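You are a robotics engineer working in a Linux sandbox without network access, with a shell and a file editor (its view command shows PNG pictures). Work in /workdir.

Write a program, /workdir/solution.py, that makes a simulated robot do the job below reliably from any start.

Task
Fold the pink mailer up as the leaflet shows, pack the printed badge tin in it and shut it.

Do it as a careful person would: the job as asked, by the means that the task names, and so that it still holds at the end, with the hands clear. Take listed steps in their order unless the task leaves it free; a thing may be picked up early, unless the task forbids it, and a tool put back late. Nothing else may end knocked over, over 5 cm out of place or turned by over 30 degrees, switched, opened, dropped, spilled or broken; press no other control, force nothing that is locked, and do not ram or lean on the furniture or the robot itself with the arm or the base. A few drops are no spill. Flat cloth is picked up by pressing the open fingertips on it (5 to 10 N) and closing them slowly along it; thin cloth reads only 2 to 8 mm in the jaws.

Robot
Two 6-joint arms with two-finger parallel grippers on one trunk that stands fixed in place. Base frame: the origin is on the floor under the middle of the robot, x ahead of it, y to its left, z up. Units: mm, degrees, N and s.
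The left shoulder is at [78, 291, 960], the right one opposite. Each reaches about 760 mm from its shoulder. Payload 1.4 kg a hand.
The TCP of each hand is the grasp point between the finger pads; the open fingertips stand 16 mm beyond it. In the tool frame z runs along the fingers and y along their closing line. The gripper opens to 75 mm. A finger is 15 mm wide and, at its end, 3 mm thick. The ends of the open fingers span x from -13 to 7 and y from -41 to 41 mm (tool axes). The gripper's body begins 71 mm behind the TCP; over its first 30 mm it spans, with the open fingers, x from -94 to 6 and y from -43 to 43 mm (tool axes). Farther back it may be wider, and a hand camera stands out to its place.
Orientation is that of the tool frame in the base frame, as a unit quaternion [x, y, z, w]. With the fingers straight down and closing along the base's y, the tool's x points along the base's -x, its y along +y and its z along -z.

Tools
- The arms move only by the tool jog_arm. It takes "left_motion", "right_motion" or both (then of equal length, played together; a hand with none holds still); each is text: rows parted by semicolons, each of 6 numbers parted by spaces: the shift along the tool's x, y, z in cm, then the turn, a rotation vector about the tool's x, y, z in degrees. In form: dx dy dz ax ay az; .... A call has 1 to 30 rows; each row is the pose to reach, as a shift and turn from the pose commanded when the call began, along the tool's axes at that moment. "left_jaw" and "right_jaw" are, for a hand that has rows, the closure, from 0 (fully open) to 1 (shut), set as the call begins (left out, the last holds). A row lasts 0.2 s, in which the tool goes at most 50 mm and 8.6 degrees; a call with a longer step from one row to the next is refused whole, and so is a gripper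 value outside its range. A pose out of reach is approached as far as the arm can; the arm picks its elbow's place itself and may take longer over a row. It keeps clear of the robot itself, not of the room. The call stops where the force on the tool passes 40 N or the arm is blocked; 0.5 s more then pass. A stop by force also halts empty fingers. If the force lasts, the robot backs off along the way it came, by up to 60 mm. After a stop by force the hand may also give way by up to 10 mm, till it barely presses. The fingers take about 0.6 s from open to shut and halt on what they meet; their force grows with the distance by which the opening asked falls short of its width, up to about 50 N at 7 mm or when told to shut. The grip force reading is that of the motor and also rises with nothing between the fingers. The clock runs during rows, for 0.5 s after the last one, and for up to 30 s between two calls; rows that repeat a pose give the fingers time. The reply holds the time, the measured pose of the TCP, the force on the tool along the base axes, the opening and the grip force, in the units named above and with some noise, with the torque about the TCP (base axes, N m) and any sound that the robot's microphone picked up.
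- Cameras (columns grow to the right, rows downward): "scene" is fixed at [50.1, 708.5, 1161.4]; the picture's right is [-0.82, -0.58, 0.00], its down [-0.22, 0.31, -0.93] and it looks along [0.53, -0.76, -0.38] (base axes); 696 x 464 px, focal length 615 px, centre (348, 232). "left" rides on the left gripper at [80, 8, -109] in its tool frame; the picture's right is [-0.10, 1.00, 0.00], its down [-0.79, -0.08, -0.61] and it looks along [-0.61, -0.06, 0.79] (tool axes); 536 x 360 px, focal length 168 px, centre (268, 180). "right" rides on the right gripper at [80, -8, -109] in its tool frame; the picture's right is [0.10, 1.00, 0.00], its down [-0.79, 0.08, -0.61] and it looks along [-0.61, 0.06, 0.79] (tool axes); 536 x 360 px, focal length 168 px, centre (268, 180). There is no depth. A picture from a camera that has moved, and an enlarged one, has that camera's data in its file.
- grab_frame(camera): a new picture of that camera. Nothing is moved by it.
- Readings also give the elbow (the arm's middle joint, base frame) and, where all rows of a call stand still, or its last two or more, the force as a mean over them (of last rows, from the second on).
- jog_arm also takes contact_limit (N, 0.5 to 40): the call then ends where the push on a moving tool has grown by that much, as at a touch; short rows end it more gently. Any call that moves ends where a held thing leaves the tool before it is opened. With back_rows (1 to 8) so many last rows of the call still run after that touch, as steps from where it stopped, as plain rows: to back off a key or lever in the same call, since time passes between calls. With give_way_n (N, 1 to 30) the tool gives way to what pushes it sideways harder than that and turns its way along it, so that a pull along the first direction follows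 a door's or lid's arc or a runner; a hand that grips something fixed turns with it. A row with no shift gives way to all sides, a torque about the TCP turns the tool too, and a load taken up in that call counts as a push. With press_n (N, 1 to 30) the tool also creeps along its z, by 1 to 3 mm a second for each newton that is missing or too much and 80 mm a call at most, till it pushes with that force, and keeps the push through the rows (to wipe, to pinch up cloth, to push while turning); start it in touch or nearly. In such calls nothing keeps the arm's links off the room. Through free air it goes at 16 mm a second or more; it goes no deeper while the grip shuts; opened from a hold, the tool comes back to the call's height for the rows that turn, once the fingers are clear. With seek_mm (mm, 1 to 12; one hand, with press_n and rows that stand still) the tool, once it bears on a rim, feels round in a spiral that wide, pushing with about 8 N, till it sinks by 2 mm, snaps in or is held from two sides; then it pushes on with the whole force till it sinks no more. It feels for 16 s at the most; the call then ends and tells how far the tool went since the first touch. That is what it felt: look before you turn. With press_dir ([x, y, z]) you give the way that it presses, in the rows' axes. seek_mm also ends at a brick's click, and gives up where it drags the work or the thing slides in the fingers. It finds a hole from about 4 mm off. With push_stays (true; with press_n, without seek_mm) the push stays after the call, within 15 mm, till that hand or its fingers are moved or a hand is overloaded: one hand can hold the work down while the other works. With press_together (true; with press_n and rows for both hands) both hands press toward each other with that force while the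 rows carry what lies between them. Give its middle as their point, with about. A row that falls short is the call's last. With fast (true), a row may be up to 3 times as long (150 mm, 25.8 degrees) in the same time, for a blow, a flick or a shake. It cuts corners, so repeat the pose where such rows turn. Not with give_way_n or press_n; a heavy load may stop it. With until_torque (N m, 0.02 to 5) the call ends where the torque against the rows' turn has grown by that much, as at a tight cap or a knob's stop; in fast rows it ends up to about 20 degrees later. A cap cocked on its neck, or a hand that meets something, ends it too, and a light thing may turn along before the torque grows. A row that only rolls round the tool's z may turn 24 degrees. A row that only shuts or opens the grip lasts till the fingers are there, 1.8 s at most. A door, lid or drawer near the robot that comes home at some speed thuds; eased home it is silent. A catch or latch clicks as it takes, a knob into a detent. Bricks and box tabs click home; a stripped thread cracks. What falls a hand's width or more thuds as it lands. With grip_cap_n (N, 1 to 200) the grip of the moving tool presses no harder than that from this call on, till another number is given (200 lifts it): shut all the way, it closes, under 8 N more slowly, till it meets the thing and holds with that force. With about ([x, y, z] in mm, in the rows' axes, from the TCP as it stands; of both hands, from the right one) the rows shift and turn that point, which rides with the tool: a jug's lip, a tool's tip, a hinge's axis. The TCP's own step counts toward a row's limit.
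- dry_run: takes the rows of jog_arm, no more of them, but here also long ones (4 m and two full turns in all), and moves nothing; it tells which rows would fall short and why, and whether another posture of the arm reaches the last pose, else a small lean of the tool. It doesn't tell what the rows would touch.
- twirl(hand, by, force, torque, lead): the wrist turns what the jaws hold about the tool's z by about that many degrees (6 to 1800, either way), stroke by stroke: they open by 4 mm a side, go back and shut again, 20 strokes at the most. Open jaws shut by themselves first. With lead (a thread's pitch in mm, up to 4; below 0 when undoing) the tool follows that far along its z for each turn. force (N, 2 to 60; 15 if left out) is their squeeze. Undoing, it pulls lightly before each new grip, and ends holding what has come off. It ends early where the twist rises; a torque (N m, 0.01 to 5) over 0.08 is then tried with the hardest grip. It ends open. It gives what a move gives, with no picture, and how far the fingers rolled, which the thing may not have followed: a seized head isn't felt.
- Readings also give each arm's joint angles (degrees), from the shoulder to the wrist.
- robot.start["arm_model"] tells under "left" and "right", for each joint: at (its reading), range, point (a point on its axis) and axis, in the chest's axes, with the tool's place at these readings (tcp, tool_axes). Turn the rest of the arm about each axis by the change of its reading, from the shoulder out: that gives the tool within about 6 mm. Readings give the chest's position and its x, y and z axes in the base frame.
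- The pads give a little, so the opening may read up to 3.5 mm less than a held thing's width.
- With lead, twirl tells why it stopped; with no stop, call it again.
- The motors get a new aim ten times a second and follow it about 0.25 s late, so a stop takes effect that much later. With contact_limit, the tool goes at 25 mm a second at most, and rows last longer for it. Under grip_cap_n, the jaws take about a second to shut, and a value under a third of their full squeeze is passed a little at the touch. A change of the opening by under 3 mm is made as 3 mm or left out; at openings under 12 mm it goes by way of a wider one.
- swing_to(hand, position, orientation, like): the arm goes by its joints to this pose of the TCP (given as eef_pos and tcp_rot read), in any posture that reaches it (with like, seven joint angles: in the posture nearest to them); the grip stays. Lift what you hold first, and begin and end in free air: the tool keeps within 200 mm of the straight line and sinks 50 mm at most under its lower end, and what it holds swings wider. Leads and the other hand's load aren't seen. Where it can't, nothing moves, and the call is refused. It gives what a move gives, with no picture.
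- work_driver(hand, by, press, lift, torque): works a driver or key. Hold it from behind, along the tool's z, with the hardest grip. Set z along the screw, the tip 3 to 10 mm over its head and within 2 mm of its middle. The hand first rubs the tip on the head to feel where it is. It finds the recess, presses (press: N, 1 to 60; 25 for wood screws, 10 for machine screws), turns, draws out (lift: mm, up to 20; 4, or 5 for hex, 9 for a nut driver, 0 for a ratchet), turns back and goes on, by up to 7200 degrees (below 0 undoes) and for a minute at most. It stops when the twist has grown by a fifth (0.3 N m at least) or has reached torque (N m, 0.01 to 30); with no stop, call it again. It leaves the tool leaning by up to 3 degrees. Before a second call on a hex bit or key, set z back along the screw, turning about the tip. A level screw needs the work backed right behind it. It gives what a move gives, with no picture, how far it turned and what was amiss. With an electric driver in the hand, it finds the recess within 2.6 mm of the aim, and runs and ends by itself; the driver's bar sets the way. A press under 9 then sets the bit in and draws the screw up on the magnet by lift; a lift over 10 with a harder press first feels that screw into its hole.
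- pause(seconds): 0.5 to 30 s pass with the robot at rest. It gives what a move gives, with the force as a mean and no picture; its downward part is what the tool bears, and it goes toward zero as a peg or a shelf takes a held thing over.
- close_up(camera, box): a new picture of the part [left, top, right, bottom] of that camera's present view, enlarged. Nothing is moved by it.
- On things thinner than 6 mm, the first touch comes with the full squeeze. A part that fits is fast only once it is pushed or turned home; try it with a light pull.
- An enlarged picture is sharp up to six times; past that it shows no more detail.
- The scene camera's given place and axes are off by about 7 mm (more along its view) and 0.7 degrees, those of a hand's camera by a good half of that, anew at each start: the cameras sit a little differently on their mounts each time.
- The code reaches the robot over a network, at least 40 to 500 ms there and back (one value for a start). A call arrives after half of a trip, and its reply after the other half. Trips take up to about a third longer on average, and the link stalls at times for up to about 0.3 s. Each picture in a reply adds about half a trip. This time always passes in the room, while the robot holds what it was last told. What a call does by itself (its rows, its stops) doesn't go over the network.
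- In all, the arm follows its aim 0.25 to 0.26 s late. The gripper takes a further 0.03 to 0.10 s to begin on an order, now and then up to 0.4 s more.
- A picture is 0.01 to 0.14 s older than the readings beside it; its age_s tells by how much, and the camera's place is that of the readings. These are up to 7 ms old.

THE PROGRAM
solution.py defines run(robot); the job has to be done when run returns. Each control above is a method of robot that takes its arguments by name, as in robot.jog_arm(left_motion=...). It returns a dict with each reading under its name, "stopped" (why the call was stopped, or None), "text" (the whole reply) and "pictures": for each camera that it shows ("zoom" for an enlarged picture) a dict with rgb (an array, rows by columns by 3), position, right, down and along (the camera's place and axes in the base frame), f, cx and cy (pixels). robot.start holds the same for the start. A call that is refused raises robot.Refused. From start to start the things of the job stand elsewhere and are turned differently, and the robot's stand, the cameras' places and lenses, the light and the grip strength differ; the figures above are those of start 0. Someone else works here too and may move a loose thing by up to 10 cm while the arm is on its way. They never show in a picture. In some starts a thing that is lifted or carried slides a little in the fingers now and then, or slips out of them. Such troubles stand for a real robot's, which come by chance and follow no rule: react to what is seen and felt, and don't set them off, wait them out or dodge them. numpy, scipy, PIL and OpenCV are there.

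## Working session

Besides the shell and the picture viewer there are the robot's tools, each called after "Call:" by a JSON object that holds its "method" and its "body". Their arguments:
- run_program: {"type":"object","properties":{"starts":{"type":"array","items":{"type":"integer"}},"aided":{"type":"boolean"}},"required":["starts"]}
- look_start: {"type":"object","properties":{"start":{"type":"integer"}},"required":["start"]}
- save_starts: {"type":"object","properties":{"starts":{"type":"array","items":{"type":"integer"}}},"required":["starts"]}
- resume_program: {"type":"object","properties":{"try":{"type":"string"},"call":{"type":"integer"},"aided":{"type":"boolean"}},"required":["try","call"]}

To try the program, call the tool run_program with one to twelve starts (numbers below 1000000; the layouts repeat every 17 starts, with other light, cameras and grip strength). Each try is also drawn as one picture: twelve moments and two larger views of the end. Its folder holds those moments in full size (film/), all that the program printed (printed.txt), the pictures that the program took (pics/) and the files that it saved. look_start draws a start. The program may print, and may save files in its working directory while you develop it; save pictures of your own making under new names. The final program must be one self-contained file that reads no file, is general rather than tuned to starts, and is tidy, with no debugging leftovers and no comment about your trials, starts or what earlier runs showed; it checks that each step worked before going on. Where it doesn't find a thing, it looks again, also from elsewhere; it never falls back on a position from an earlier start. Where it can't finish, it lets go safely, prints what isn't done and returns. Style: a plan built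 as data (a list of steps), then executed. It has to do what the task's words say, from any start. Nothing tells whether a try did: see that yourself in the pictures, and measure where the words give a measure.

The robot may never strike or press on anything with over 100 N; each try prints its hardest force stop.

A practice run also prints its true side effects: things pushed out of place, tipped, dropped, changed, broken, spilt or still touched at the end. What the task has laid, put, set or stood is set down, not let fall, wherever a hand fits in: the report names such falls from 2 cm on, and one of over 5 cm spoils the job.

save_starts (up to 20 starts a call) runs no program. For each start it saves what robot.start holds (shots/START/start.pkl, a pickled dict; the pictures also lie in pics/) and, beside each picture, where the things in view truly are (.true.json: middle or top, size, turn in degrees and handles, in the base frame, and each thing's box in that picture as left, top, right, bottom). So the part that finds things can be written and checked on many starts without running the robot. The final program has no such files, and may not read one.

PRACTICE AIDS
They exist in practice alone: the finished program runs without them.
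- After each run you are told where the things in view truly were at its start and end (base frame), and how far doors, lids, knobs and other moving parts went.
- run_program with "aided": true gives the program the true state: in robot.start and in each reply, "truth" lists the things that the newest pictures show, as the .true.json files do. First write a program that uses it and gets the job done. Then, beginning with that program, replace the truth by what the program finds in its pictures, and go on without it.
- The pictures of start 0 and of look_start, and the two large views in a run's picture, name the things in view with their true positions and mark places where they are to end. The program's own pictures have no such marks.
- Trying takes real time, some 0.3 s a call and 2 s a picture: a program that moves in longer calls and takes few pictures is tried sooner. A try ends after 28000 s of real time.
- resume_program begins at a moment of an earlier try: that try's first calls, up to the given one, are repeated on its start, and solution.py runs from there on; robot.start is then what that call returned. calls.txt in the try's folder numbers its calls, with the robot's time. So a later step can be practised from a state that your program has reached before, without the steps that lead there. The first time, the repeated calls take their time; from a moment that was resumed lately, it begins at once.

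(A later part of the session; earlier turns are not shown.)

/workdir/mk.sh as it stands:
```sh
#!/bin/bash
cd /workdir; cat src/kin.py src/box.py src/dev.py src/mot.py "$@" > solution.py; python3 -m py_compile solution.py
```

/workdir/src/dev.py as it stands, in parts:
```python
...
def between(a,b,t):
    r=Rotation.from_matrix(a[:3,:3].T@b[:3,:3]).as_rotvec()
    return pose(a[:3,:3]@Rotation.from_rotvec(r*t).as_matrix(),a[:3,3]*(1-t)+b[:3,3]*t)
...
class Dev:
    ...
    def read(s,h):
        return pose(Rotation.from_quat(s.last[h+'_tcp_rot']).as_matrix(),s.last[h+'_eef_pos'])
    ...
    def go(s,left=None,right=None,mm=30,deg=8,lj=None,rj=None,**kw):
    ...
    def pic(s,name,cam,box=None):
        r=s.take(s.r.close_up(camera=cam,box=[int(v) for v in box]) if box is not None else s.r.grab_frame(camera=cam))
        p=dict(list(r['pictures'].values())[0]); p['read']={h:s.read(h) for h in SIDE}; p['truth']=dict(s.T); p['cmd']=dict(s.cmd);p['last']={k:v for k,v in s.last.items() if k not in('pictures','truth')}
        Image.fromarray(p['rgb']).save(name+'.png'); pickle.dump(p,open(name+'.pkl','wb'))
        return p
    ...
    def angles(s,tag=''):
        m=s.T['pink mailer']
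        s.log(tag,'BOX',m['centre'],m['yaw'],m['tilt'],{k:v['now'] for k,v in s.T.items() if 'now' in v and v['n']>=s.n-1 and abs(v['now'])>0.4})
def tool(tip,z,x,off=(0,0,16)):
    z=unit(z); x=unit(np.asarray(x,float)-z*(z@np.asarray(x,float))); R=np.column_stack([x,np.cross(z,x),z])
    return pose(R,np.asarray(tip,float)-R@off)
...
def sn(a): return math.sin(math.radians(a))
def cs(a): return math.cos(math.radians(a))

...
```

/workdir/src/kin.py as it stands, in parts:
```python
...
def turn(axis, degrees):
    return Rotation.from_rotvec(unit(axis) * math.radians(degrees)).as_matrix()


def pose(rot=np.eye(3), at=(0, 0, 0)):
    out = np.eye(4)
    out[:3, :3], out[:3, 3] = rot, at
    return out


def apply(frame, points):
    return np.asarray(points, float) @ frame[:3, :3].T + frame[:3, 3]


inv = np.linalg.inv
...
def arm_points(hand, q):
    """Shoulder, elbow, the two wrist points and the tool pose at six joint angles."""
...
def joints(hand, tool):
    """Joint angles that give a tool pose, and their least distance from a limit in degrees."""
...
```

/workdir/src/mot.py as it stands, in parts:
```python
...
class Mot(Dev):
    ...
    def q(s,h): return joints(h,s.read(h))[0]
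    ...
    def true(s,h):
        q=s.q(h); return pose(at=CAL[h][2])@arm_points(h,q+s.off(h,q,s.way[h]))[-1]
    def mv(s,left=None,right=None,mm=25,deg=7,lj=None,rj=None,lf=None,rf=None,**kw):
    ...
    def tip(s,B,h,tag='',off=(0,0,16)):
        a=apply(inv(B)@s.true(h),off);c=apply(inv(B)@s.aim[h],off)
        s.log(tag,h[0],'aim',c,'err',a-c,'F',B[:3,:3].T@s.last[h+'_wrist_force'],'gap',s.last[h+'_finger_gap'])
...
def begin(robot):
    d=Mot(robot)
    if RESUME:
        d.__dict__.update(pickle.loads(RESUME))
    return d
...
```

View /workdir/start0/pics/000_scene.png

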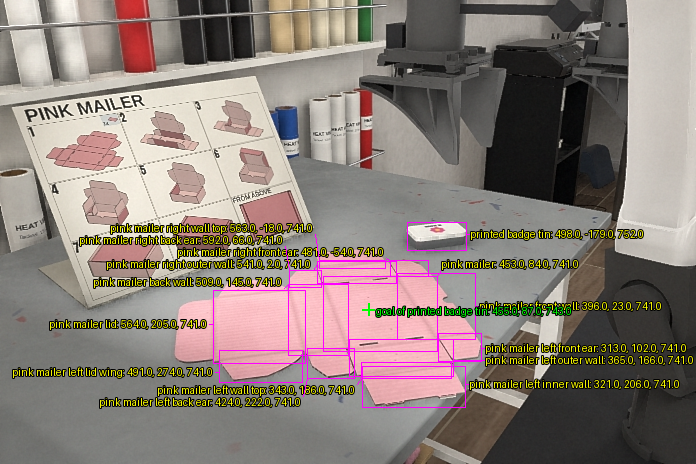

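```bash
cd /workdir && ls tmp pics runs/002_start14 runs/002_start14/pics runs/012_start10 | head -150; python3 -c "
import json
d=json.load(open('shots/10/pics/000_scene.true.json')) if False else None
import glob
f=glob.glob('shots/10/pics/*scene*true.json')[0]
d=json.load(open(f))
for t in (d if isinstance(d,list) else d.get('things',d)): print(t)
"
```

```text
pics:

runs/002_start14:
blank.png
calls.txt
film
film.png
grip.png
leaf.png
leaf1.png
leaf2.png
leaf3.png
leaf4.png
leaf5.png
leaf6.png
leaf7.png
pics
printed.txt
solution.py

runs/002_start14/pics:
000_left.json
000_left.png
000_right.json
000_right.png
000_scene.json
000_scene.png
001_zoom.json
001_zoom.png
002_zoom.json
002_zoom.png
003_zoom.json
003_zoom.png
004_zoom.json
004_zoom.png
005_zoom.json
005_zoom.png
006_zoom.json
006_zoom.png
007_zoom.json
007_zoom.png
008_zoom.json
008_zoom.png
009_zoom.json
009_zoom.png
010_zoom.json
010_zoom.png

runs/012_start10:
a.pkl
a.png
b.pkl
b.png
c110.pkl
c110.png
c130.pkl
c130.png
c150.pkl
c150.png
c70.pkl
c70.png
c90.pkl
c90.png
calls.txt
d110.pkl
d110.png
d130.pkl
d130.png
d150.pkl
d150.png
d70.pkl
d70.png
d90.pkl
d90.png
e.pkl
e.png
film
film.png
log.txt
pics
printed.txt
rec.pkl
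solution.py
states.pkl

tmp:
a.png
cal.pkl
m0.png
m1.png
m2.png
rect.png
{'name': 'pink mailer', 'centre': [350.0, 52.0, 741.0], 'size': [186.0, 113.0, 3.0], 'yaw': -93.0, 'tilt': 0, 'foot_top_z': [740.0, 743.0], 'box': [252, 281, 403, 380]}
{'name': 'printed badge tin', 'centre': [387.0, -255.0, 752.0], 'size': [95.0, 55.0, 24.0], 'yaw': 137.0, 'tilt': 0, 'foot_top_z': [740.0, 764.0], 'box': [384, 206, 425, 243]}
{'name': 'pink mailer inside', 'top': [354.0, 52.0, 743.0], 'size': [142.0, 86.0], 'yaw': -93.0}
{'name': 'pink mailer front wall', 'centre': [267.0, 56.0, 741.0], 'moves': 'turns', 'axis': [0.05, 1.0, 0.0], 'pivot': [294.0, 55.0, 741.0], 'now': 0.0, 'shut_open': [90.0, 0.0], 'box': [327, 305, 421, 396]}
{'name': 'pink mailer right inner wall', 'centre': [341.0, -127.0, 741.0], 'handles': [[340.0, -145.0, 741.0]], 'moves': 'turns', 'axis': [-1.0, 0.05, 0.0], 'pivot': [343.0, -101.0, 741.0], 'now': 0.0, 'shut_open': [90.0, 0.0], 'box': [359, 252, 426, 286]}
{'name': 'pink mailer left outer wall', 'centre': [356.0, 172.0, 741.0], 'moves': 'turns', 'axis': [1.0, -0.05, 0.0], 'pivot': [355.0, 145.0, 741.0], 'now': -0.0, 'shut_open': [90.0, 0.0], 'box': [221, 346, 326, 408]}
{'name': 'pink mailer left front ear', 'centre': [274.0, 171.0, 741.0], 'handles': [[279.0, 190.0, 741.0]], 'moves': 'turns', 'axis': [1.0, -0.05, 0.0], 'pivot': [271.0, 146.0, 741.0], 'now': -0.0, 'shut_open': [90.0, 0.0], 'box': [304, 378, 364, 418]}
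{'name': 'pink mailer right wall top', 'centre': [343.0, -98.0, 741.0], 'moves': 'turns', 'axis': [-1.0, 0.05, 0.0], 'pivot': [343.0, -94.0, 741.0], 'now': 0.0, 'shut_open': [90.0, 0.0], 'box': [357, 265, 420, 287]}
{'name': 'pink mailer back wall', 'centre': [433.0, 48.0, 741.0], 'moves': 'turns', 'axis': [-0.05, -1.0, 0.0], 'pivot': [406.0, 49.0, 741.0], 'now': -0.0, 'shut_open': [90.0, 0.0], 'box': [222, 272, 334, 345]}
{'name': 'pink mailer left wall top', 'centre': [357.0, 202.0, 741.0], 'moves': 'turns', 'axis': [1.0, -0.05, 0.0], 'pivot': [357.0, 198.0, 741.0], 'now': 0.0, 'shut_open': [90.0, 0.0], 'box': [220, 370, 295, 409]}
{'name': 'pink mailer right outer wall', 'centre': [344.0, -68.0, 741.0], 'moves': 'turns', 'axis': [-1.0, 0.05, 0.0], 'pivot': [345.0, -41.0, 741.0], 'now': -0.0, 'shut_open': [90.0, 0.0], 'box': [336, 266, 421, 305]}
{'name': 'pink mailer left back ear', 'centre': [437.0, 163.0, 741.0], 'handles': [[434.0, 183.0, 741.0]], 'moves': 'turns', 'axis': [1.0, -0.05, 0.0], 'pivot': [438.0, 138.0, 741.0], 'now': 0.0, 'shut_open': [90.0, 0.0], 'box': [203, 331, 251, 366]}
{'name': 'pink mailer right front ear', 'centre': [263.0, -58.0, 741.0], 'handles': [[266.0, -78.0, 741.0]], 'moves': 'turns', 'axis': [-1.0, 0.05, 0.0], 'pivot': [262.0, -34.0, 741.0], 'now': -0.0, 'shut_open': [90.0, 0.0], 'box': [404, 290, 424, 310]}
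{'name': 'pink mailer left inner wall', 'centre': [359.0, 231.0, 741.0], 'handles': [[360.0, 249.0, 741.0]], 'moves': 'turns', 'axis': [1.0, -0.05, 0.0], 'pivot': [358.0, 205.0, 741.0], 'now': 0.0, 'shut_open': [90.0, 0.0], 'box': [189, 373, 292, 438]}
{'name': 'pink mailer right back ear', 'centre': [426.0, -66.0, 741.0], 'handles': [[421.0, -86.0, 741.0]], 'moves': 'turns', 'axis': [-1.0, 0.05, 0.0], 'pivot': [429.0, -42.0, 741.0], 'now': 0.0, 'shut_open': [90.0, 0.0], 'box': [308, 261, 350, 281]}
{'name': 'pink mailer lid', 'centre': [514.0, 44.0, 741.0], 'moves': 'turns', 'axis': [-0.05, -1.0, 0.0], 'pivot': [459.0, 47.0, 741.0], 'now': -0.0, 'shut_open': [90.0, 0.0], 'box': [169, 255, 302, 328]}
```

```bash
cd /workdir && cat calib1.py calib2.py util.py mont.py; cat runs/012_start10/log.txt | cut -c1-200
```

```text
exec(open('src/kin.py').read()+open('src/box.py').read()+open('src/dev.py').read())
import glob,sys
from scipy.optimize import least_squares
from scipy.ndimage import map_coordinates, gaussian_filter
def rim():
    P=[];N=[]
    for n,(_,_,_,o) in PANELS.items():
        for a,b in zip(o,np.roll(o,-1,0)):
            L=np.linalg.norm(b-a);k=int(L/4)
            nn=np.array([(b-a)[1],-(b-a)[0]])/L
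            for t in (np.arange(k)+.5)/max(k,1):
                p=a+(b-a)*t
                if any(cv2.pointPolygonTest(q[3].astype(np.float32),tuple(p+nn*dd),False)>=0 for q in PANELS.values() for dd in (1,6)): continue
                P.append([*p,BOARD]);N.append([*nn,0])
    return np.array(P),np.array(N)
RP,RN=rim()
def campose(p): return pose(Rotation.from_matrix(np.column_stack([p['right'],p['down'],p['along']])).as_matrix(),p['position'])
def prj(p,C,P):
    q=apply(inv(C),P); return q[:,:2]/q[:,2:]*p['f']+[p['cx']-.5,p['cy']-.5],q[:,2]
def exp6(v): return pose(Rotation.from_rotvec(v[3:],degrees=True).as_matrix(),v[:3])
def log6(T): return np.r_[T[:3,3],Rotation.from_matrix(T[:3,:3]).as_rotvec(degrees=True)]
def fitcam(p,B):
    im=p['rgb'].astype(float); F=gaussian_filter(im[...,0]-im[...,1],0.7); G=im.mean(2)
    C=inv(B)@campose(p);h,w=F.shape
    for reach in (25,20,12,8,5,3,2,2):
        uv,z=prj(p,C,RP); t=prj(p,C,RP+np.cross(Z,RN))[0]-uv; n=np.c_[t[:,1],-t[:,0]]; n/=np.linalg.norm(n,axis=1)[:,None]
        n*=np.sign(((prj(p,C,RP+RN)[0]-uv)*n).sum(1))[:,None]
        s=np.arange(-reach,reach+.1,.5); S=uv[:,None]+n[:,None]*s[None,:,None]
        pr=map_coordinates(F,[S[...,1],S[...,0]],order=1,mode='nearest')
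        g=pr[:,:-2]-pr[:,2:]; k=g.argmax(1); 
        W=np.clip(g-0.4*g.max(1)[:,None],0,None)*(abs(np.arange(g.shape[1])-k[:,None])<4); off=(W*s[1:-1]).sum(1)/(W.sum(1)+1e-9)
        ok=(g.max(1)>8)&(z>20)&(uv>3).all(1)&(uv<[w-4,h-4]).all(1)
        tg=uv+n*off[:,None]
        r=least_squares(lambda v:np.r_[((prj(p,C@exp6(v),RP[ok])[0]-tg[ok])*n[ok]).sum(1),v*.05],np.zeros(6),loss='cauchy',f_scale=reach/6)
        C=C@exp6(r.x)
    return B@C,np.median(abs(r.fun)),(abs(r.fun)<.7).sum()
if __name__=='__main__':
  out={}
  for run in sys.argv[1:]:
    for f in sorted(glob.glob(run+'/*[0-9].pkl')):
        p=pickle.load(open(f,'rb')); B=pose(turn(Z,-92.9),[350.1,52,740]); h='left' if 'left' in f else 'right'
        C,e,n=fitcam(p,B); T=C@inv(campose(p))@p['read'][h]
        out[f]=(h,C,campose(p),p['read'][h],p['cmd'][h],p['last'],e,n)
        if f[-6]=='0' and f[-5] in '0123': print(f[-12:],round(e,2),n,apply(T,[0,0,16])-apply(p['read'][h],[0,0,16]),log6(inv(p['read'][h])@T)[3:])
  pickle.dump(out,open('tmp/cal.pkl','wb'))
from calib1 import *
np.set_printoptions(precision=2)
D=pickle.load(open('tmp/cal.pkl','rb'))
def grav(h,q,com=(-40,0,-115)):
    T=arm_points(h,q)[-1]; return jacobian(h,q,apply(T,com))[:3].T@-Z/100
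for run in ('start10','start27'):
  for h in SIDE:
    S=[v for k,v in D.items() if run in k and v[0]==h and v[7]>120]
    Q=[joints(h,v[3])[0] for v in S]; G=np.array([grav(h,q) for q in Q]); DQ=np.array([q-joints(h,v[4])[0] for q,v in zip(Q,S)])
    SG=np.sign(DQ); SG[:,1:3]=0; S2=np.tanh(G*30)
    def res(x):
        r=[]
        for i,v in enumerate(S):
            T=exp6(x[24:30])@arm_points(h,Q[i]+x[:6]+x[6:12]*SG[i]+x[12:18]*G[i]+np.r_[0,0,0,x[30:33]]*S2[i])[-1]
            Tm=v[1]@exp6(x[18:24])@inv(v[2])@v[3]
            r+=list(log6(inv(T)@Tm)*[1,1,1,3,3,3])
        return np.r_[r,x[:6]*.1,x[6:12]*.3,x[12:18]*.3,x[18:21]*.05,x[21:24]*.3,x[24:27]*.02,x[27:30]*100,x[30:]*.3]
    r=least_squares(res,np.zeros(33));x=r.x
    print(run,h,' off',x[:6],'back',x[6:12],x[30:],'flex',x[12:18],'\n   cam',x[18:24],'base',x[24:27],'rms',np.sqrt((r.fun[:6*len(S)].reshape(-1,6)**2).mean(0)))
    if run=='start10' and h=='right':
      for i,v in enumerate(S[:8]):
        J=jacobian(h,Q[i],v[3][:3,3]); J[:3]/=1000
        print(J.T@np.r_[v[5][h+'_wrist_force'],v[5][h+'_wrist_torque']],DQ[i],v[5][h+'_wrist_torque'], np.delete(v[5][h+'_joint angles'],2)-Q[i])
import numpy as np, cv2, pickle, json
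from PIL import Image
def proj(p,X):
    d=np.asarray(X,float)-np.asarray(p['position'])
    z=d@np.asarray(p['along'])
    return np.stack([p['cx']+p['f']*(d@np.asarray(p['right']))/z,p['cy']+p['f']*(d@np.asarray(p['down']))/z],-1)
def rect(p,c,yaw,x0,x1,y0,y1,s,z):
    xs=np.arange(x0,x1,1/s);ys=np.arange(y1,y0,-1/s)
    gx,gy=np.meshgrid(xs,ys);a=np.radians(yaw)
    X=np.stack([c[0]+gx*np.cos(a)-gy*np.sin(a),c[1]+gx*np.sin(a)+gy*np.cos(a),0*gx+z],-1)
    uv=(proj(p,X)-0.5).astype(np.float32)
    im=cv2.remap(p['rgb'],uv[...,0],uv[...,1],cv2.INTER_LINEAR)
    h,w=p['rgb'].shape[:2]
    ok=(uv[...,0]>1)&(uv[...,0]<w-2)&(uv[...,1]>1)&(uv[...,1]<h-2)
    return im,ok
import sys
from PIL import Image
def mont(files,out,cols=2,scale=1.0):
    ims=[Image.open(f).convert('RGB') for f in files]
    ims=[i.resize((int(i.width*scale),int(i.height*scale)),Image.LANCZOS) for i in ims]
    w=max(i.width for i in ims);h=max(i.height for i in ims)
    rows=(len(ims)+cols-1)//cols
    M=Image.new('RGB',(w*cols,h*rows))
    from PIL import ImageDraw
    for j,i in enumerate(ims):
        M.paste(i,((j%cols)*w,(j//cols)*h))
        ImageDraw.Draw(M).text(((j%cols)*w+3,(j//cols)*h+2),files[j].split('/')[-1],fill=(255,255,0))
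    M.save(out)
if __name__=='__main__':
    mont(sys.argv[4:],sys.argv[1],int(sys.argv[2]),float(sys.argv[3]))
[3]  r aim [70.  0.  6.] err [ 3.7 -4.6 -3.5] F [ 0.2 -0.2 21.2] gap 75.0
[6]  l aim [-142.  -78.    0.] err [ 2.4  0.5 -0. ] F [-9.1 -1.7  4.4] gap 40.7
[7]  l aim [-116.   -78.    45.8] err [-5.5 -0.8 -5.1] F [-6.1 -0.6 -0.3] gap 40.2
[8]  BOX [350.0, 52.0, 741.0] -93.0 0 {'left front ear': 50.5}
[11]  BOX [350.0, 52.0, 741.0] -93.0 0 {'left front ear': 23.4}
[13]  l aim [-108.1  -78.    39.5] err [-0.9  0.6 -2.3] F [-1.8  1.5 -2. ] gap 0.0
[14]  BOX [350.0, 52.0, 741.0] -93.0 0 {'left front ear': 66.8}
[16]  BOX [350.0, 52.0, 741.0] -93.0 0 {'left front ear': 33.5}
[17]  l aim [-94.  -78.   43.4] err [-1.5  0.6 -1.9] F [-1.6  2.5 -2.7] gap 0.0
[18]  BOX [350.0, 52.0, 741.0] -93.0 0 {'left front ear': 86.0}
[20]  BOX [350.0, 52.0, 741.0] -93.0 0 {'left front ear': 46.6}
[21]  l aim [-79.4 -78.   42.2] err [-1.4 -0.4 -1.9] F [-2.7  0.3  0.8] gap 0.0
[22]  BOX [350.0, 52.0, 741.0] -93.0 0 {'left front ear': 106.0}
[24]  BOX [350.0, 52.0, 741.0] -93.0 0 {'left front ear': 63.5}
[25]  l aim [-66.1 -78.   36.1] err [-0.8  0.1  0.2] F [-2.3 -0.1  2.3] gap 0.0
[26]  BOX [350.0, 52.0, 741.0] -93.0 0 {'left front ear': 124.7}
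[28]  BOX [350.0, 52.0, 741.0] -93.0 0 {'left front ear': 83.3}
[29]  l aim [-55.6 -78.   25.9] err [-0.8 -0.8  0.5] F [-0.9  0.2  0.7] gap 0.0
[30]  BOX [350.0, 52.0, 741.0] -93.0 0 {'left front ear': 144.6}
[32]  BOX [350.0, 52.0, 741.0] -93.0 0 {'left front ear': 101.8}
[34]  BOX [350.0, 52.0, 741.0] -93.0 0 {'left front ear': 101.0}
```

```bash
cd /workdir && python3 mont.py tmp/m0.png 4 0.55 runs/002_start14/leaf[1-7].png runs/002_start14/leaf.png; cat runs/012_start10/printed.txt | cut -c1-600 | head -40
```

```text
(no output)
```

View /workdir/tmp/m0.png

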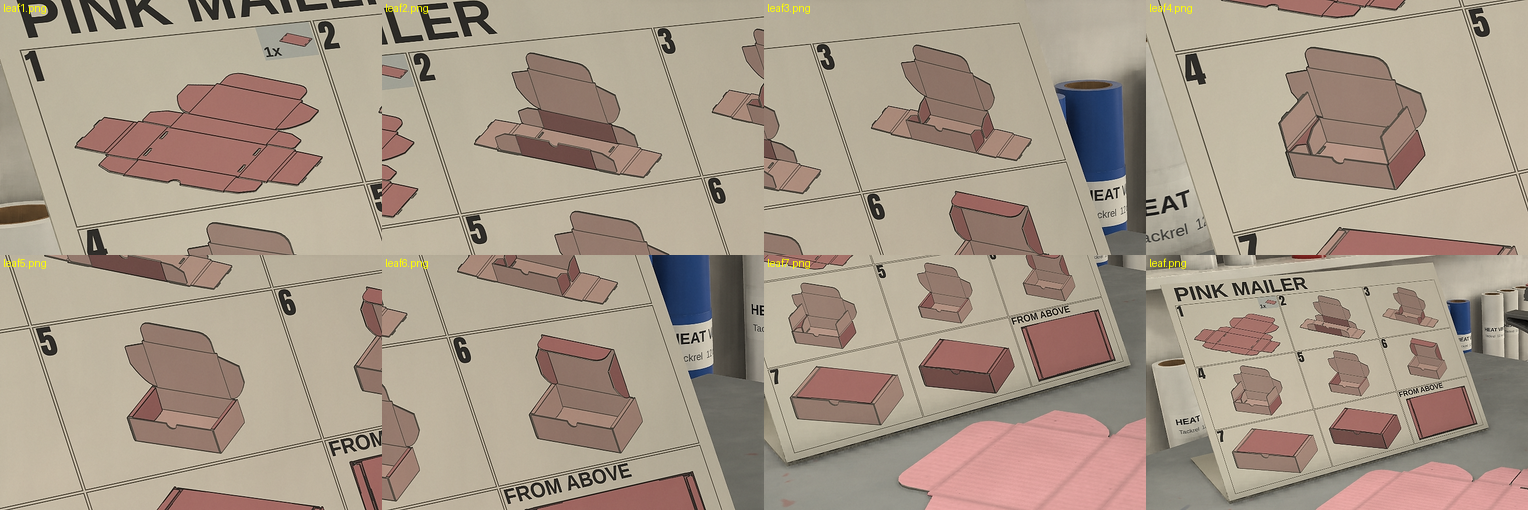

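View /workdir/runs/012_start10/film.png

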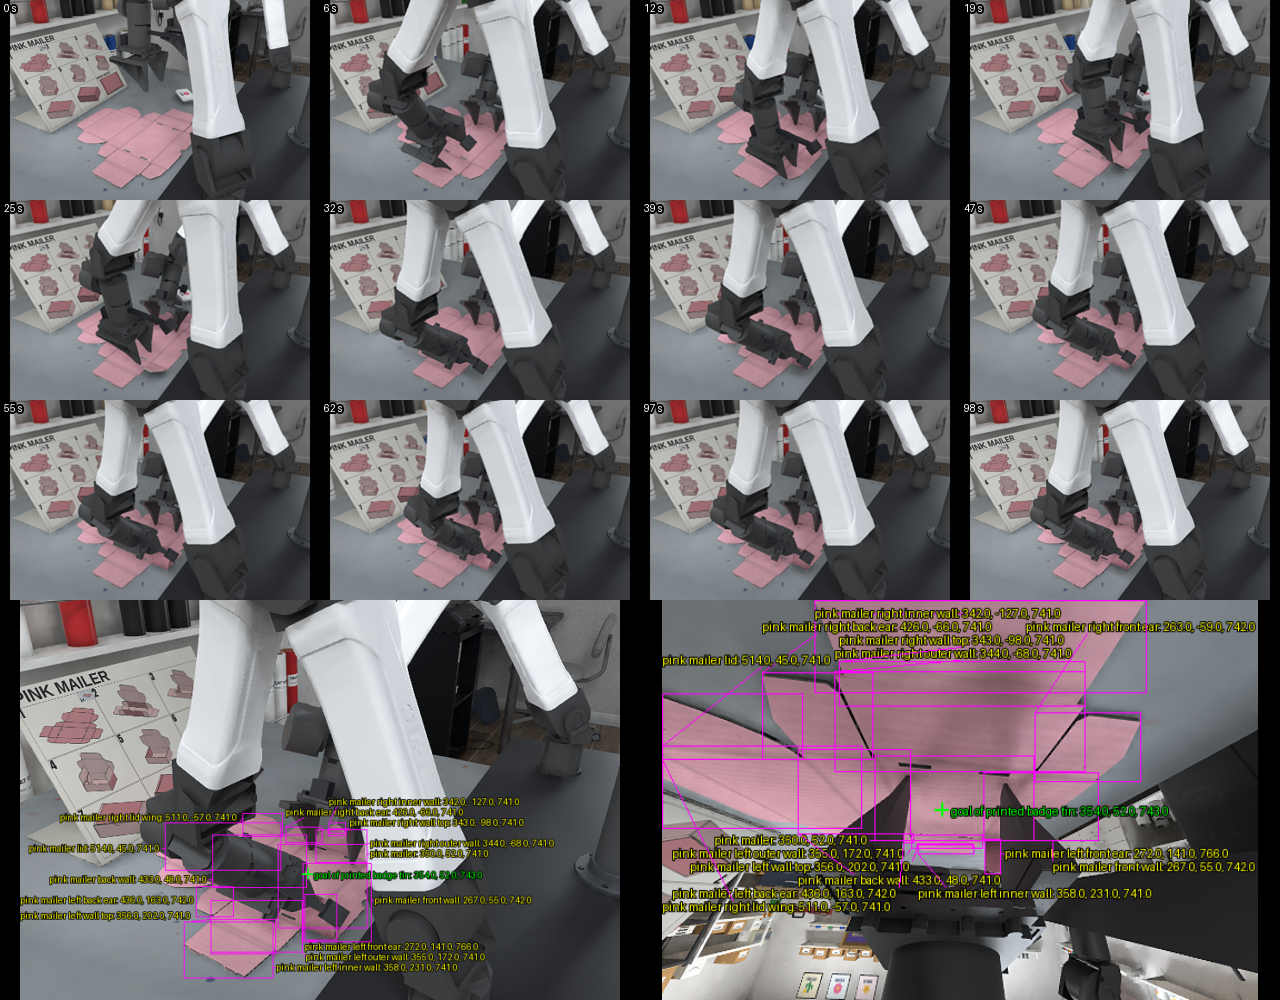

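```bash
cd /workdir && cat > exp/e6.py <<'EOF'
def run(robot):
    d=begin(robot); B=pose(turn(Z,-92.9),[350.1,52,740]); W=lambda v:B[:3,:3]@v
    Rr=lambda p:B@tool(p,[-sn(25),0,-cs(25)],X)
    d.mv(right=Rr([70,40,60]),left=B@tool([-150,-60,70],[.5,0,-.87],-Y),rj=0)
    d.mv(right=Rr([70,45,6]),mm=10); d.mv(rf=[0,0,-20]); d.tip(B,'right')
    # front wall: friction lift with the far finger, camera to the left
    f=9;tilt=8;x=-55
    T0=tool([0,0,0],[0,sn(tilt),-cs(tilt)],-X); sg=np.sign(T0[1,1]); o=(0,20*sg,16)
    L=lambda p:B@tool(p,[0,sn(tilt),-cs(tilt)],-X,o)
    y0=-109.3
    d.mv(left=L([x,y0-7,50]),lj=1-40/75)
    d.mv(left=[L([x,y0-7,6])],mm=12)
    d.mv(left=[L([x,y0-7,0.8]),L([x,y0,0.5]),L([x,y0+1,0])],mm=2,lf=[Z*0,Z*0,W([0,f,-2])]); d.tip(B,'left','',o)
    A=range(0,61,5)
    d.mv(left=[L([x,-56.5-52*cs(a),0.8+52*sn(a)]) for a in A],lf=[W([0,f*cs(a),-f*sn(a)]) for a in A],mm=5); d.tip(B,'left','',o)
    d.pic('a','left');d.angles()
    d.mv(lf=Z*0)
    d.mv(left=[L([x,y0-10,70])],mm=8)
    d.pic('b','left');d.angles()
    L=lambda p,t=60:B@tool(p,[sn(t),0,-cs(t)],Z)
    P=lambda a,r=44:L([-75,-56.5-r*cs(a)-7*sn(a),1.4+r*sn(a)-7*cs(a)])
    # go on with the same finger, from the friction lift, to measure
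    L=lambda p:B@tool(p,[0,sn(tilt),-cs(tilt)],-X,o)
    a0=d.T['front wall']['now']
    Q=lambda a,r,dz=0:L([x,-56.5-r*cs(a)-3*sn(a),1.4+r*sn(a)-dz])
    d.mv(left=[Q(a0,62,-20),Q(a0,62,5)],mm=8)
    A=list(np.arange(a0,70,5))
    d.mv(left=[Q(a,52,5) for a in A],lf=[W([0,5*cs(a),-5*sn(a)]) for a in A],mm=5)
    last=75
    for top in (110,130,150,165,178):
        d.mv(left=[Q(a,44,2*cs(a)) for a in list(range(last,top,5))+[top]],mm=8,lf=Z*0);d.tip(B,'left','',o)
        d.pic(f'c{top}','left');d.angles()
        last=int(top*.55-5)
        d.mv(left=[Q(a,44) for a in list(range(top,last,-15))+[last]]+[Q(last,70)],mm=8)
        d.pic(f'd{top}','left');d.angles()
        d.mv(left=[Q(last-10,70),Q(last-10,55)],mm=8)
    d.mv(left=[Q(last,80),Q(120,80),Q(120,44)],mm=10)
    for low in (70,45):
        d.mv(left=[Q(a,44) for a in range(120,low-1,-5)],mm=8);d.tip(B,'left','',o)
        d.pic(f'e{low}','left');d.angles()
        d.mv(left=[Q(a,44) for a in range(low,121,15)],mm=8)
        d.pic(f'f{low}','left');d.angles()
EOF
./mk.sh exp/e6.py
```

```text
(no output)
```

Call:
{"method": "run_program", "body": {"starts": [10], "aided": true}}

```text
start 10: the program crashed; ended at 12 s after 4 calls; force stops 0; side effects: shop mailer is still touched; shop mailer back is still touched; picture: runs/013_start10/film.png
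truly, at the start (base frame, mm): pink mailer middle [350.0, 52.0, 741.0], turned -93.0 degrees; printed badge tin middle [387.0, -255.0, 752.0], turned 137.0 degrees; pink mailer inside top [354.0, 52.0, 743.0], turned -93.0 degrees; pink mailer front wall middle [267.0, 56.0, 741.0], turned to 0.0 degrees (shut 90.0, open 0.0); pink mailer right inner wall middle [341.0, -127.0, 741.0], turned to 0.0 degrees (shut 90.0, open 0.0); pink mailer left outer wall middle [356.0, 172.0, 741.0], turned to -0.0 degrees (shut 90.0, open 0.0); pink mailer left front ear middle [274.0, 171.0, 741.0], turned to -0.0 degrees (shut 90.0, open 0.0); pink mailer right wall top middle [343.0, -98.0, 741.0], turned to 0.0 degrees (shut 90.0, open 0.0); pink mailer back wall middle [433.0, 48.0, 741.0], turned to -0.0 degrees (shut 90.0, open 0.0); pink mailer left wall top middle [357.0, 202.0, 741.0], turned to 0.0 degrees (shut 90.0, open 0.0); pink mailer right outer wall middle [344.0, -68.0, 741.0], turned to -0.0 degrees (shut 90.0, open 0.0); pink mailer left back ear middle [437.0, 163.0, 741.0], turned to 0.0 degrees (shut 90.0, open 0.0); pink mailer right front ear middle [263.0, -58.0, 741.0], turned to -0.0 degrees (shut 90.0, open 0.0); pink mailer left inner wall middle [359.0, 231.0, 741.0], turned to 0.0 degrees (shut 90.0, open 0.0); pink mailer right back ear middle [426.0, -66.0, 741.0], turned to 0.0 degrees (shut 90.0, open 0.0); pink mailer lid middle [514.0, 44.0, 741.0], turned to -0.0 degrees (shut 90.0, open 0.0)
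truly, at the end (base frame, mm): pink mailer middle [350.0, 52.0, 742.0], turned -93.0 degrees; printed badge tin middle [387.0, -255.0, 752.0], turned 137.0 degrees; pink mailer inside top [354.0, 52.0, 743.0], turned -93.0 degrees; pink mailer right back ear middle [426.0, -66.0, 742.0], turned to 0.0 degrees (shut 90.0, open 0.0); pink mailer right outer wall middle [344.0, -68.0, 741.0], turned to 0.0 degrees (shut 90.0, open 0.0); pink mailer right wall top middle [343.0, -98.0, 741.0], turned to -0.0 degrees (shut 90.0, open 0.0); pink mailer left front ear middle [274.0, 171.0, 742.0], turned to -0.0 degrees (shut 90.0, open 0.0); pink mailer back wall middle [433.0, 48.0, 741.0], turned to -0.0 degrees (shut 90.0, open 0.0); pink mailer front wall middle [267.0, 56.0, 742.0], turned to -0.0 degrees (shut 90.0, open 0.0); pink mailer right inner wall middle [341.0, -127.0, 742.0], turned to -0.0 degrees (shut 90.0, open 0.0); pink mailer right lid wing middle [511.0, -57.0, 741.0], turned to 0.0 degrees (shut 90.0, open 0.0); pink mailer right front ear middle [263.0, -58.0, 741.0], turned to 0.0 degrees (shut 90.0, open 0.0); pink mailer lid middle [514.0, 44.0, 741.0], turned to 0.0 degrees (shut 90.0, open 0.0); pink mailer left outer wall middle [356.0, 172.0, 742.0], turned to -0.0 degrees (shut 90.0, open 0.0); pink mailer left wall top middle [357.0, 202.0, 742.0], turned to -0.0 degrees (shut 90.0, open 0.0); pink mailer left inner wall middle [359.0, 231.0, 742.0], turned to -0.0 degrees (shut 90.0, open 0.0)
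truly, parts that move: pink mailer front wall turns from 90 (shut) to 0 (open) degrees: 0 at the start, 0 to 0 on the way, -0 at the end; pink mailer right inner wall turns from 90 (shut) to 0 (open) degrees: 0 at the start, 0 to 0 on the way, -0 at the end; pink mailer left outer wall turns from 90 (shut) to 0 (open) degrees: -0 at the start, -0 to -0 on the way, -0 at the end; pink mailer left front ear turns from 90 (shut) to 0 (open) degrees: -0 at the start, -0 to -0 on the way, -0 at the end; pink mailer right wall top turns from 90 (shut) to 0 (open) degrees: 0 at the start, 0 to 0 on the way, -0 at the end; pink mailer back wall turns from 90 (shut) to 0 (open) degrees: -0 at the start, -0 to -0 on the way, -0 at the end; pink mailer left wall top turns from 90 (shut) to 0 (open) degrees: 0 at the start, 0 to 0 on the way, -0 at the end; pink mailer right outer wall turns from 90 (shut) to 0 (open) degrees: -0 at the start, -0 to -0 on the way, 0 at the end
Traceback (most recent call last):
  File "solution.py", line 294, in run
    d.mv(left=L([x,y0-7,50]),lj=1-40/75)
    ~~~~^^^^^^^^^^^^^^^^^^^^^^^^^^^^^^^^
  File "solution.py", line 257, in mv
    if r['stopped'] or 'out of reach' in r['text']: raise SystemError('stopped')
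                                                    ^^^^^^^^^^^^^^^^^^^^^^^^^^^^
SystemError: stopped
```

```bash
cd /workdir && cat $(ls -d runs/* | tail -1)/log.txt | cut -c1-200
```

```text
[3]  r aim [70. 45.  6.] err [ 3.3 -3.7 -3.8] F [-2.2 -1.7 21.5] gap 75.0
[4] left hand out of reach, approached as far as the arm can: row 12 (row 12: the arm would meet the robot's body; short by 6.0 mm and 5.0 degrees)
```

```bash
cd /workdir && cat > exp/e7.py <<'EOF'
import re
def run(robot):
    d=begin(robot); rng=np.random.default_rng(1); out=[]
    def txt(h,Ts):
        return ';'.join(' '.join(f'{v:.4f}' for v in [*q[:3,3]/10,*Rotation.from_matrix(q[:3,:3]).as_rotvec(degrees=True)]) for q in [inv(d.cmd[h])@T for T in Ts])
    def rnd(h,lo,hi):
        while 1:
            t=rng.uniform(0,80);az=rng.uniform(0,360)
            T=tool(rng.uniform(lo,hi),[sn(t)*cs(az),sn(t)*sn(az),-cs(t)],rng.normal(size=3))
            if joints(h,T)[1]>5: return T
    def probe(h,lo,hi,n):
        k=0
        while k<n:
            T=rnd(h,lo,hi); Ts=[between(d.cmd[h],T,(i+1)/30) for i in range(30)]
            if min(joints(h,t)[1] for t in Ts)<3: continue
            k+=1
            r=robot.dry_run(**{h+'_motion':txt(h,Ts)})
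            out.append((h,Ts,dict(d.cmd),r['text']))
        pickle.dump(out,open('dry.pkl','wb'))
    d.go(right=tool([330,-400,850],[0,0,-1],[-1,0,0]),left=tool([400,250,830],[0,-.4,-1],[-1,0,0]))
    probe('left',[170,-100,745],[330,350,900],150)
    for T in (tool([400,-60,790],[0,.45,-1],[0,-1,0]),tool([400,-60,790],[0,.45,-1],[-1,0,0]),tool([380,-30,790],[0.3,.1,-1],[-1,-1,0]),tool([420,-90,810],[0,1,-.6],[-1,0,0])):
        d.go(right=T)
        probe('left',[320,-80,745],[520,120,900],60)
    print(out[0][3])
EOF
./mk.sh exp/e7.py
```

```text
(no output)
```

Call:
{"method": "run_program", "body": {"starts": [10], "aided": true}}

```text
start 10: the program ran to its end; ended at 201 s after 395 calls; force stops 0; side effects: none; picture: runs/014_start10/film.png
truly, at the start (base frame, mm): pink mailer middle [350.0, 52.0, 741.0], turned -93.0 degrees; printed badge tin middle [387.0, -255.0, 752.0], turned 137.0 degrees; pink mailer inside top [354.0, 52.0, 743.0], turned -93.0 degrees; pink mailer front wall middle [267.0, 56.0, 741.0], turned to 0.0 degrees (shut 90.0, open 0.0); pink mailer right inner wall middle [341.0, -127.0, 741.0], turned to 0.0 degrees (shut 90.0, open 0.0); pink mailer left outer wall middle [356.0, 172.0, 741.0], turned to -0.0 degrees (shut 90.0, open 0.0); pink mailer left front ear middle [274.0, 171.0, 741.0], turned to -0.0 degrees (shut 90.0, open 0.0); pink mailer right wall top middle [343.0, -98.0, 741.0], turned to 0.0 degrees (shut 90.0, open 0.0); pink mailer back wall middle [433.0, 48.0, 741.0], turned to -0.0 degrees (shut 90.0, open 0.0); pink mailer left wall top middle [357.0, 202.0, 741.0], turned to 0.0 degrees (shut 90.0, open 0.0); pink mailer right outer wall middle [344.0, -68.0, 741.0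], turned to -0.0 degrees (shut 90.0, open 0.0); pink mailer left back ear middle [437.0, 163.0, 741.0], turned to 0.0 degrees (shut 90.0, open 0.0); pink mailer right front ear middle [263.0, -58.0, 741.0], turned to -0.0 degrees (shut 90.0, open 0.0); pink mailer left inner wall middle [359.0, 231.0, 741.0], turned to 0.0 degrees (shut 90.0, open 0.0); pink mailer right back ear middle [426.0, -66.0, 741.0], turned to 0.0 degrees (shut 90.0, open 0.0); pink mailer lid middle [514.0, 44.0, 741.0], turned to -0.0 degrees (shut 90.0, open 0.0)
truly, at the end (base frame, mm): pink mailer middle [350.0, 52.0, 741.0], turned -93.0 degrees; printed badge tin middle [367.0, -209.0, 752.0], turned 139.0 degrees; pink mailer inside top [354.0, 52.0, 743.0], turned -93.0 degrees; pink mailer right back ear middle [426.0, -66.0, 741.0], turned to 0.0 degrees (shut 90.0, open 0.0); pink mailer right wall top middle [343.0, -98.0, 741.0], turned to 0.0 degrees (shut 90.0, open 0.0); pink mailer right inner wall middle [341.0, -127.0, 741.0], turned to 0.0 degrees (shut 90.0, open 0.0); pink mailer left inner wall middle [359.0, 231.0, 741.0], turned to 0.0 degrees (shut 90.0, open 0.0); pink mailer right outer wall middle [344.0, -68.0, 741.0], turned to -0.0 degrees (shut 90.0, open 0.0); pink mailer left wall top middle [357.0, 202.0, 741.0], turned to 0.0 degrees (shut 90.0, open 0.0); pink mailer right lid wing middle [511.0, -57.0, 741.0], turned to 0.0 degrees (shut 90.0, open 0.0); pink mailer left outer wall middle [356.0, 172.0, 741.0], turned to -0.0 degrees (shut 90.0, open 0.0); pink mailer left back ear middle [437.0, 163.0, 741.0], turned to 0.0 degrees (shut 90.0, open 0.0); pink mailer back wall middle [433.0, 48.0, 741.0], turned to -0.0 degrees (shut 90.0, open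 0.0); pink mailer right front ear middle [263.0, -58.0, 741.0], turned to -0.0 degrees (shut 90.0, open 0.0); pink mailer left front ear middle [274.0, 171.0, 741.0], turned to -0.0 degrees (shut 90.0, open 0.0); pink mailer lid middle [514.0, 44.0, 741.0], turned to -0.0 degrees (shut 90.0, open 0.0)
truly, parts that move: pink mailer front wall turns from 90 (shut) to 0 (open) degrees: 0 at the start, 0 to 0 on the way, 0 at the end; pink mailer right inner wall turns from 90 (shut) to 0 (open) degrees: 0 at the start, 0 to 0 on the way, 0 at the end; pink mailer left outer wall turns from 90 (shut) to 0 (open) degrees: -0 at the start, -0 to -0 on the way, -0 at the end; pink mailer left front ear turns from 90 (shut) to 0 (open) degrees: -0 at the start, -0 to -0 on the way, -0 at the end; pink mailer right wall top turns from 90 (shut) to 0 (open) degrees: 0 at the start, 0 to 0 on the way, 0 at the end; pink mailer back wall turns from 90 (shut) to 0 (open) degrees: -0 at the start, -0 to -0 on the way, -0 at the end; pink mailer left wall top turns from 90 (shut) to 0 (open) degrees: 0 at the start, 0 to 0 on the way, 0 at the end; pink mailer right outer wall turns from 90 (shut) to 0 (open) degrees: -0 at the start, -0 to -0 on the way, -0 at the end
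every row is in reach
```

```bash
cd /workdir && R=$(ls -d runs/* | tail -1); cat $R/log.txt | cut -c1-200; python3 -c "
import pickle
D=pickle.load(open('$R/dry.pkl','rb'))
print(len(D),sum('body' in x[3] for x in D),sum('other arm' in x[3] for x in D))
for x in [x for x in D if 'body' in x[3]][:2]+[x for x in D if 'other arm' in x[3]][:2]: print(x[3][:500])
"
```

```text
390 45 73
left hand would fall short: row 24, 25, 26, 27, 28, 29, 30 (row 24: the arm would meet the robot's body; short by 8.0 mm and 6.0 degrees; no clear posture reaches the last pose from here)
left hand would fall short: row 28, 29, 30 (row 28: the arm would meet the robot's body; short by 7.0 mm and 2.0 degrees; no clear posture reaches the last pose from here; it does with the tool turned by [0.0, 27.0, -12.0] degrees about the base axes)
left hand would fall short: row 30 (row 30: the arm would meet the other arm; short by 5.0 mm and 2.0 degrees; no clear posture reaches the last pose from here; it does with the tool turned by [-1.0, -12.0, 9.0] degrees about the base axes)
left hand would fall short: row 24, 25, 26, 27, 28, 29, 30 (row 24: the arm would meet the other arm; short by 11.0 mm and 1.0 degrees; no clear posture reaches the last pose from here; it does with the tool turned by [-28.0, 9.0, -1.0] degrees about the base axes)
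```

```bash
cd /workdir && cat > fitbody.py <<'EOF'
exec(open('src/kin.py').read()+open('src/box.py').read()+open('src/dev.py').read())
import re
D=pickle.load(open('runs/014_start10/dry.pkl','rb'))
def first(t):
    m=re.search(r'\(row (\d+):',t); return int(m[1])-1 if m else None
rows=[]
for h,Ts,cmd,t in D:
    if 'body' in t:
        i=first(t); T=between(Ts[i-1],Ts[i],.3); q=joints(h,T)[0]; P=arm_points(h,q)
        rows.append(np.r_[P[2],P[3],apply(T,[88,8,-120]),T[:3,3]])
rows=np.array(rows); np.set_printoptions(precision=0)
print(rows[np.argsort(rows[:,4])].astype(int))
EOF
python3 fitbody.py
```

```text
[[ 235 -124  965  222  -94  899  190   40  919  229   26  776]
 [ 171  -38  948  178  -59  878  262   30  944  332  -10  819]
 [ 233  -33 1064  234  -35  990  107  -76  948  189  -57  826]
 [ 265  -34 1033  261  -27  960  310   90  904  245   14  794]
 [ 242  -33 1060  236  -23  987  118   44  955  190   18  827]
 [ 173  -28 1037  168  -14  964  130  116  935  239   79  839]
 [ 171  -40  979  159   -3  916  196  114  982  251  123  844]
 [ 123   45 1041  135    0  985  144   79  871  264   -9  872]
 [ 187   34 1002  199    7  934  228  118  853  245   -2  768]
 [ 278  -28  956  254    7  896  307  134  923  248  140  787]
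 [ 242   13 1015  239   17  942  253  147  892  222   60  776]
 [ 230   30 1050  236   20  977  282  121  891  225   13  806]
 [ 245   41 1034  254   28  962  175   82  859  315   75  808]
 [ 227   92 1002  261   50  951  238   77  815  207  -66  838]
 [ 236   87 1034  262   57  971  178   35  861  318   16  814]
 [ 179   74 1096  188   57 1025  251  159  952  215   52  855]
 [ 176  119  898  210   66  858  306  151  802  340   12  760]
 [ 180   87 1066  182   84  992  126  132  872  273  156  865]
 [ 119  128 1013  130   98  946  184  226  924  260  130  838]
 [ 189  139 1045  218  102  988  174  134  858  320  104  849]
 [ 238  135 1032  257  118  962  176   77  856  309  114  798]
 [ 219  116 1029  215  121  955  265  252  958  260  210  815]
 [ 261  120 1047  255  125  973  181  238  936  205  159  812]
 [ 238  136 1007  248  127  935  231  229  840  218  100  767]
 [ 219  124 1043  206  138  971  240  269 1007  251  260  859]
 [ 176  193 1033  210  161  975  177  234  860  276  130  819]
 [ 120  193 1005  134  169  936  124  297  880  244  233  820]
 [ 305  175  971  301  177  898  168  209  871  214  120  761]
 [ 204  205 1011  235  184  947  175  267  852  312  238  803]
 [ 356  172  997  322  187  933  198  166  996  190  104  860]
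 [ 227  201 1024  232  198  950  295  317  910  264  240  786]
 [ 169  227 1109  197  207 1044  137  276  938  214  164  878]
 [ 185  215 1106  192  210 1032   95  144  956  193  203  860]
 [ 246  264 1041  241  265  968  214  397  933  221  319  806]
 [ 162  283 1093  178  280 1020  233  325  900  197  181  881]
 [ 272  285  964  295  283  893  173  225  857  279  151  784]
 [ 222  291 1092  245  289 1022  135  297  936  255  275  851]
 [ 157  303 1087  199  305 1026  125  301  907  247  219  885]
 [ 310  327  872  259  322  819  296  207  891  220  161  771]
 [ 272  363 1008  286  367  935  178  369  846  293  308  773]
 [ 234  374 1000  227  371  927  260  235  929  247  274  786]
 [ 291  408  847  232  380  811  272  303  921  242  209  810]
 [ 199  375 1028  209  381  955  122  273  935  253  235  875]
 [ 245  389 1070  239  386  996  153  279  968  207  327  838]
 [ 250  386 1028  267  394  957  170  344  869  302  295  820]]
```

```bash
cd /workdir && cat > fitbody.py <<'EOF'
exec(open('src/kin.py').read()+open('src/box.py').read()+open('src/dev.py').read())
import re
from scipy.optimize import least_squares
D=pickle.load(open('runs/014_start10/dry.pkl','rb'))
def first(t):
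    m=re.search(r'\(row (\d+):',t); return int(m[1])-1 if m else None
S=[]
for h,Ts,cmd,t in D:
    i=first(t)
    if i is None: S.append((Ts[-1],cmd['right'],0))
    elif i>0: S+=[(Ts[i-1],cmd['right'],0),(Ts[i],cmd['right'],1 if 'body' in t else 2 if 'other' in t else 3)]
y=np.array([s[2] for s in S]); print(np.bincount(y))
A=[arm_points('left',joints('left',s[0])[0]) for s in S]; Bq=[arm_points('right',joints('right',s[1])[0]) for s in S]
Q=np.array([joints('left',s[0])[0] for s in S])
HAND=np.array([[0,0,0],[-40,0,-50],[-44,0,-100],[-44,0,-166],[88,8,-120]])
mx=np.array([apply(s[0],HAND)[:,0].min() for s in S])
for i in np.argsort(mx):
    if y[i]==1 and mx[i]>170: print(Q[i],round(mx[i]),apply(S[i][0],HAND).round()[[0,3,4]].ravel())
pickle.dump((S,A,Bq),open('tmp/dry.pkl','wb'))
def chain(a,s):
    T=a[4]; P=[a[1],a[2],a[3],apply(T,[-44,0,-75]),apply(T,[0,0,10])]
    return np.array([p+(q-p)*t for p,q in zip(P,P[1:]) for t in np.linspace(0,1,8)]+[apply(T,[88*t-44*(1-t),8*s,-120]) for t in np.linspace(0,1,8)])
CA=np.array([chain(a,1) for a in A]);CB=np.array([chain(a,-1) for a in Bq])
DD=np.linalg.norm(CA[:,:,None]-CB[:,None],axis=-1); m=(y==0)|(y==2)
def cl(r):
    R=np.r_[[r[0]]*8,[r[1]]*8,[r[2]]*8,np.linspace(r[3],r[4],8),[r[5]]*8]
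    return (DD-R[:,None]-R[None]).min((1,2))
r=least_squares(lambda r:np.logaddexp(0,cl(r)[m]*np.where(y[m]==2,1,-1)/3),[40,40,40,50,30,25.],loss='soft_l1').x
print(r); c=cl(r); print(np.sort(c[y==2])[-15:],np.sort(c[y==0])[:15])
EOF
python3 fitbody.py
```

```text
[390  45  73]
[ 35.4   4.4 159.  -14.6 123.6  -2.6] 171 [309. 238. 802. 228. 181. 942. 171. 267. 848.]
[ 56.4  25.8 119.3  24.1 128.6  39.6] 171 [313.  68. 807. 248.  18. 958. 171.  74. 855.]
[ 52.9   2.4 147.2  -9.2 127.3  26.2] 173 [318. 100. 850. 213.  98. 985. 173. 131. 856.]
[  9.7 -37.6 159.   46.5  41.4 -98. ] 173 [ 193.  180.  882.  173.  280. 1020.  234.  322.  901.]
[ 45.6  -6.3 160.1 -13.8  97.7  -8.3] 174 [271. 125. 819. 201. 157. 972. 174. 231. 857.]
[ 72.5  44.7 113.4   2.6 147.7 -74.9] 174 [331. -17. 819. 174. -60. 873. 261.  24. 944.]
[ 44.3  12.2 139.6   8.3 115.8  65.1] 174 [307. 110. 797. 253. 112. 961. 174.  71. 853.]
[-17.1  13.1 147.4   8.3  63.5 -24. ] 175 [291. 310. 772. 282. 368. 933. 175. 371. 844.]
[ 51.6  17.8 131.1  -1.4 108.8  51.5] 176 [316.  11. 813. 258.  50. 970. 176.  29. 859.]
[ 43.5  13.8 132.4  40.1  84.  -14.2] 178 [201. 157. 812. 249. 120. 972. 178. 236. 936.]
[ 64.1   3.8 130.2  30.5  86.5 -51.9] 180 [ 210.   47.  856.  180.   53. 1025.  250.  151.  954.]
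[ 24.1  31.1 121.9  57.7  45.6  26.4] 185 [185. 101. 861. 318. 184. 931. 196. 163. 996.]
[ 68.9  60.1  74.9  72.2 109.1   0.2] 187 [ 226.   21.  775.  215. -102.  895.  187.   33.  919.]
[ 65.9  26.8 128.1   1.6  96.4 -29.4] 193 [242.  -9. 767. 193.   2. 931. 228. 112. 852.]
[ 49.9   7.8 141.9  46.  122.9 -49.5] 196 [ 248.  261.  860.  196.  138.  969.  237.  266. 1008.]
[ 52.3  22.4 135.1 -24.6  40.9 -19.8] 203 [203. -75. 838. 258.  43. 950. 238.  68. 814.]
[ 50.9  11.9 141.2  32.6 111.4 -57.7] 206 [256. 210. 815. 206. 120. 953. 263. 248. 959.]
[ 58.   46.1 146.6 -71.7 105.1 -63.1] 207 [339.   7. 758. 207.  64. 853. 308. 146. 801.]
[ 11.5  -2.4 152.8  33.5  94.3 -66.1] 212 [216. 322. 805. 234. 265. 966. 212. 399. 933.]
[ -6.3  52.5 138.1  33.2  38.5  81.8] 213 [216. 159. 770. 251. 321. 815. 294. 208. 886.]
[ 59.2  22.5 118.9  29.4  73.9 -54. ] 213 [221.   7. 805. 230.  14. 976. 281. 113. 891.]
[ 44.   16.7 142.2  10.   67.  -39.3] 214 [214.  96. 766. 243. 123. 933. 230. 225. 838.]
[ 59.4  31.3 115.4  37.   84.3 -38.5] 218 [218.  55. 774. 232.  10. 940. 252. 140. 892.]
[-23.8   9.2 155.9  21.1  70.5  85.9] 220 [243. 275. 785. 220. 371. 925. 261. 237. 928.]
[-25.9  59.2 134.5  48.8  29.8  48.8] 222 [238. 208. 810. 223. 379. 809. 269. 305. 918.]
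[ 31.6   3.6 153.2  18.7  93.8 -84.4] 225 [261. 240. 785. 225. 198. 948. 294. 314. 911.]
[ 60.2  38.2  98.   50.5  81.1 -57.1] 232 [240.   7. 793. 253. -36. 958. 309.  80. 903.]
[ 58.1  48.8 101.1  66.9 103.  -51.7] 233 [244. 138. 786. 244.   4. 893. 304. 127. 922.]
[73.6 40.1 49.2 48.4  0.1 -9.1]
[14.2 15.1 19.5 23.7 24.  25.  25.4 32.  36.8 38.1 43.4 44.2 45.1 46.8 50.7] [-39.8 -38.4 -37.6 -27.3 -22.6 -18.2 -14.7 -14.3 -14.  -13.9 -13.8 -11.3 -10.4  -9.3  -8.7]
```

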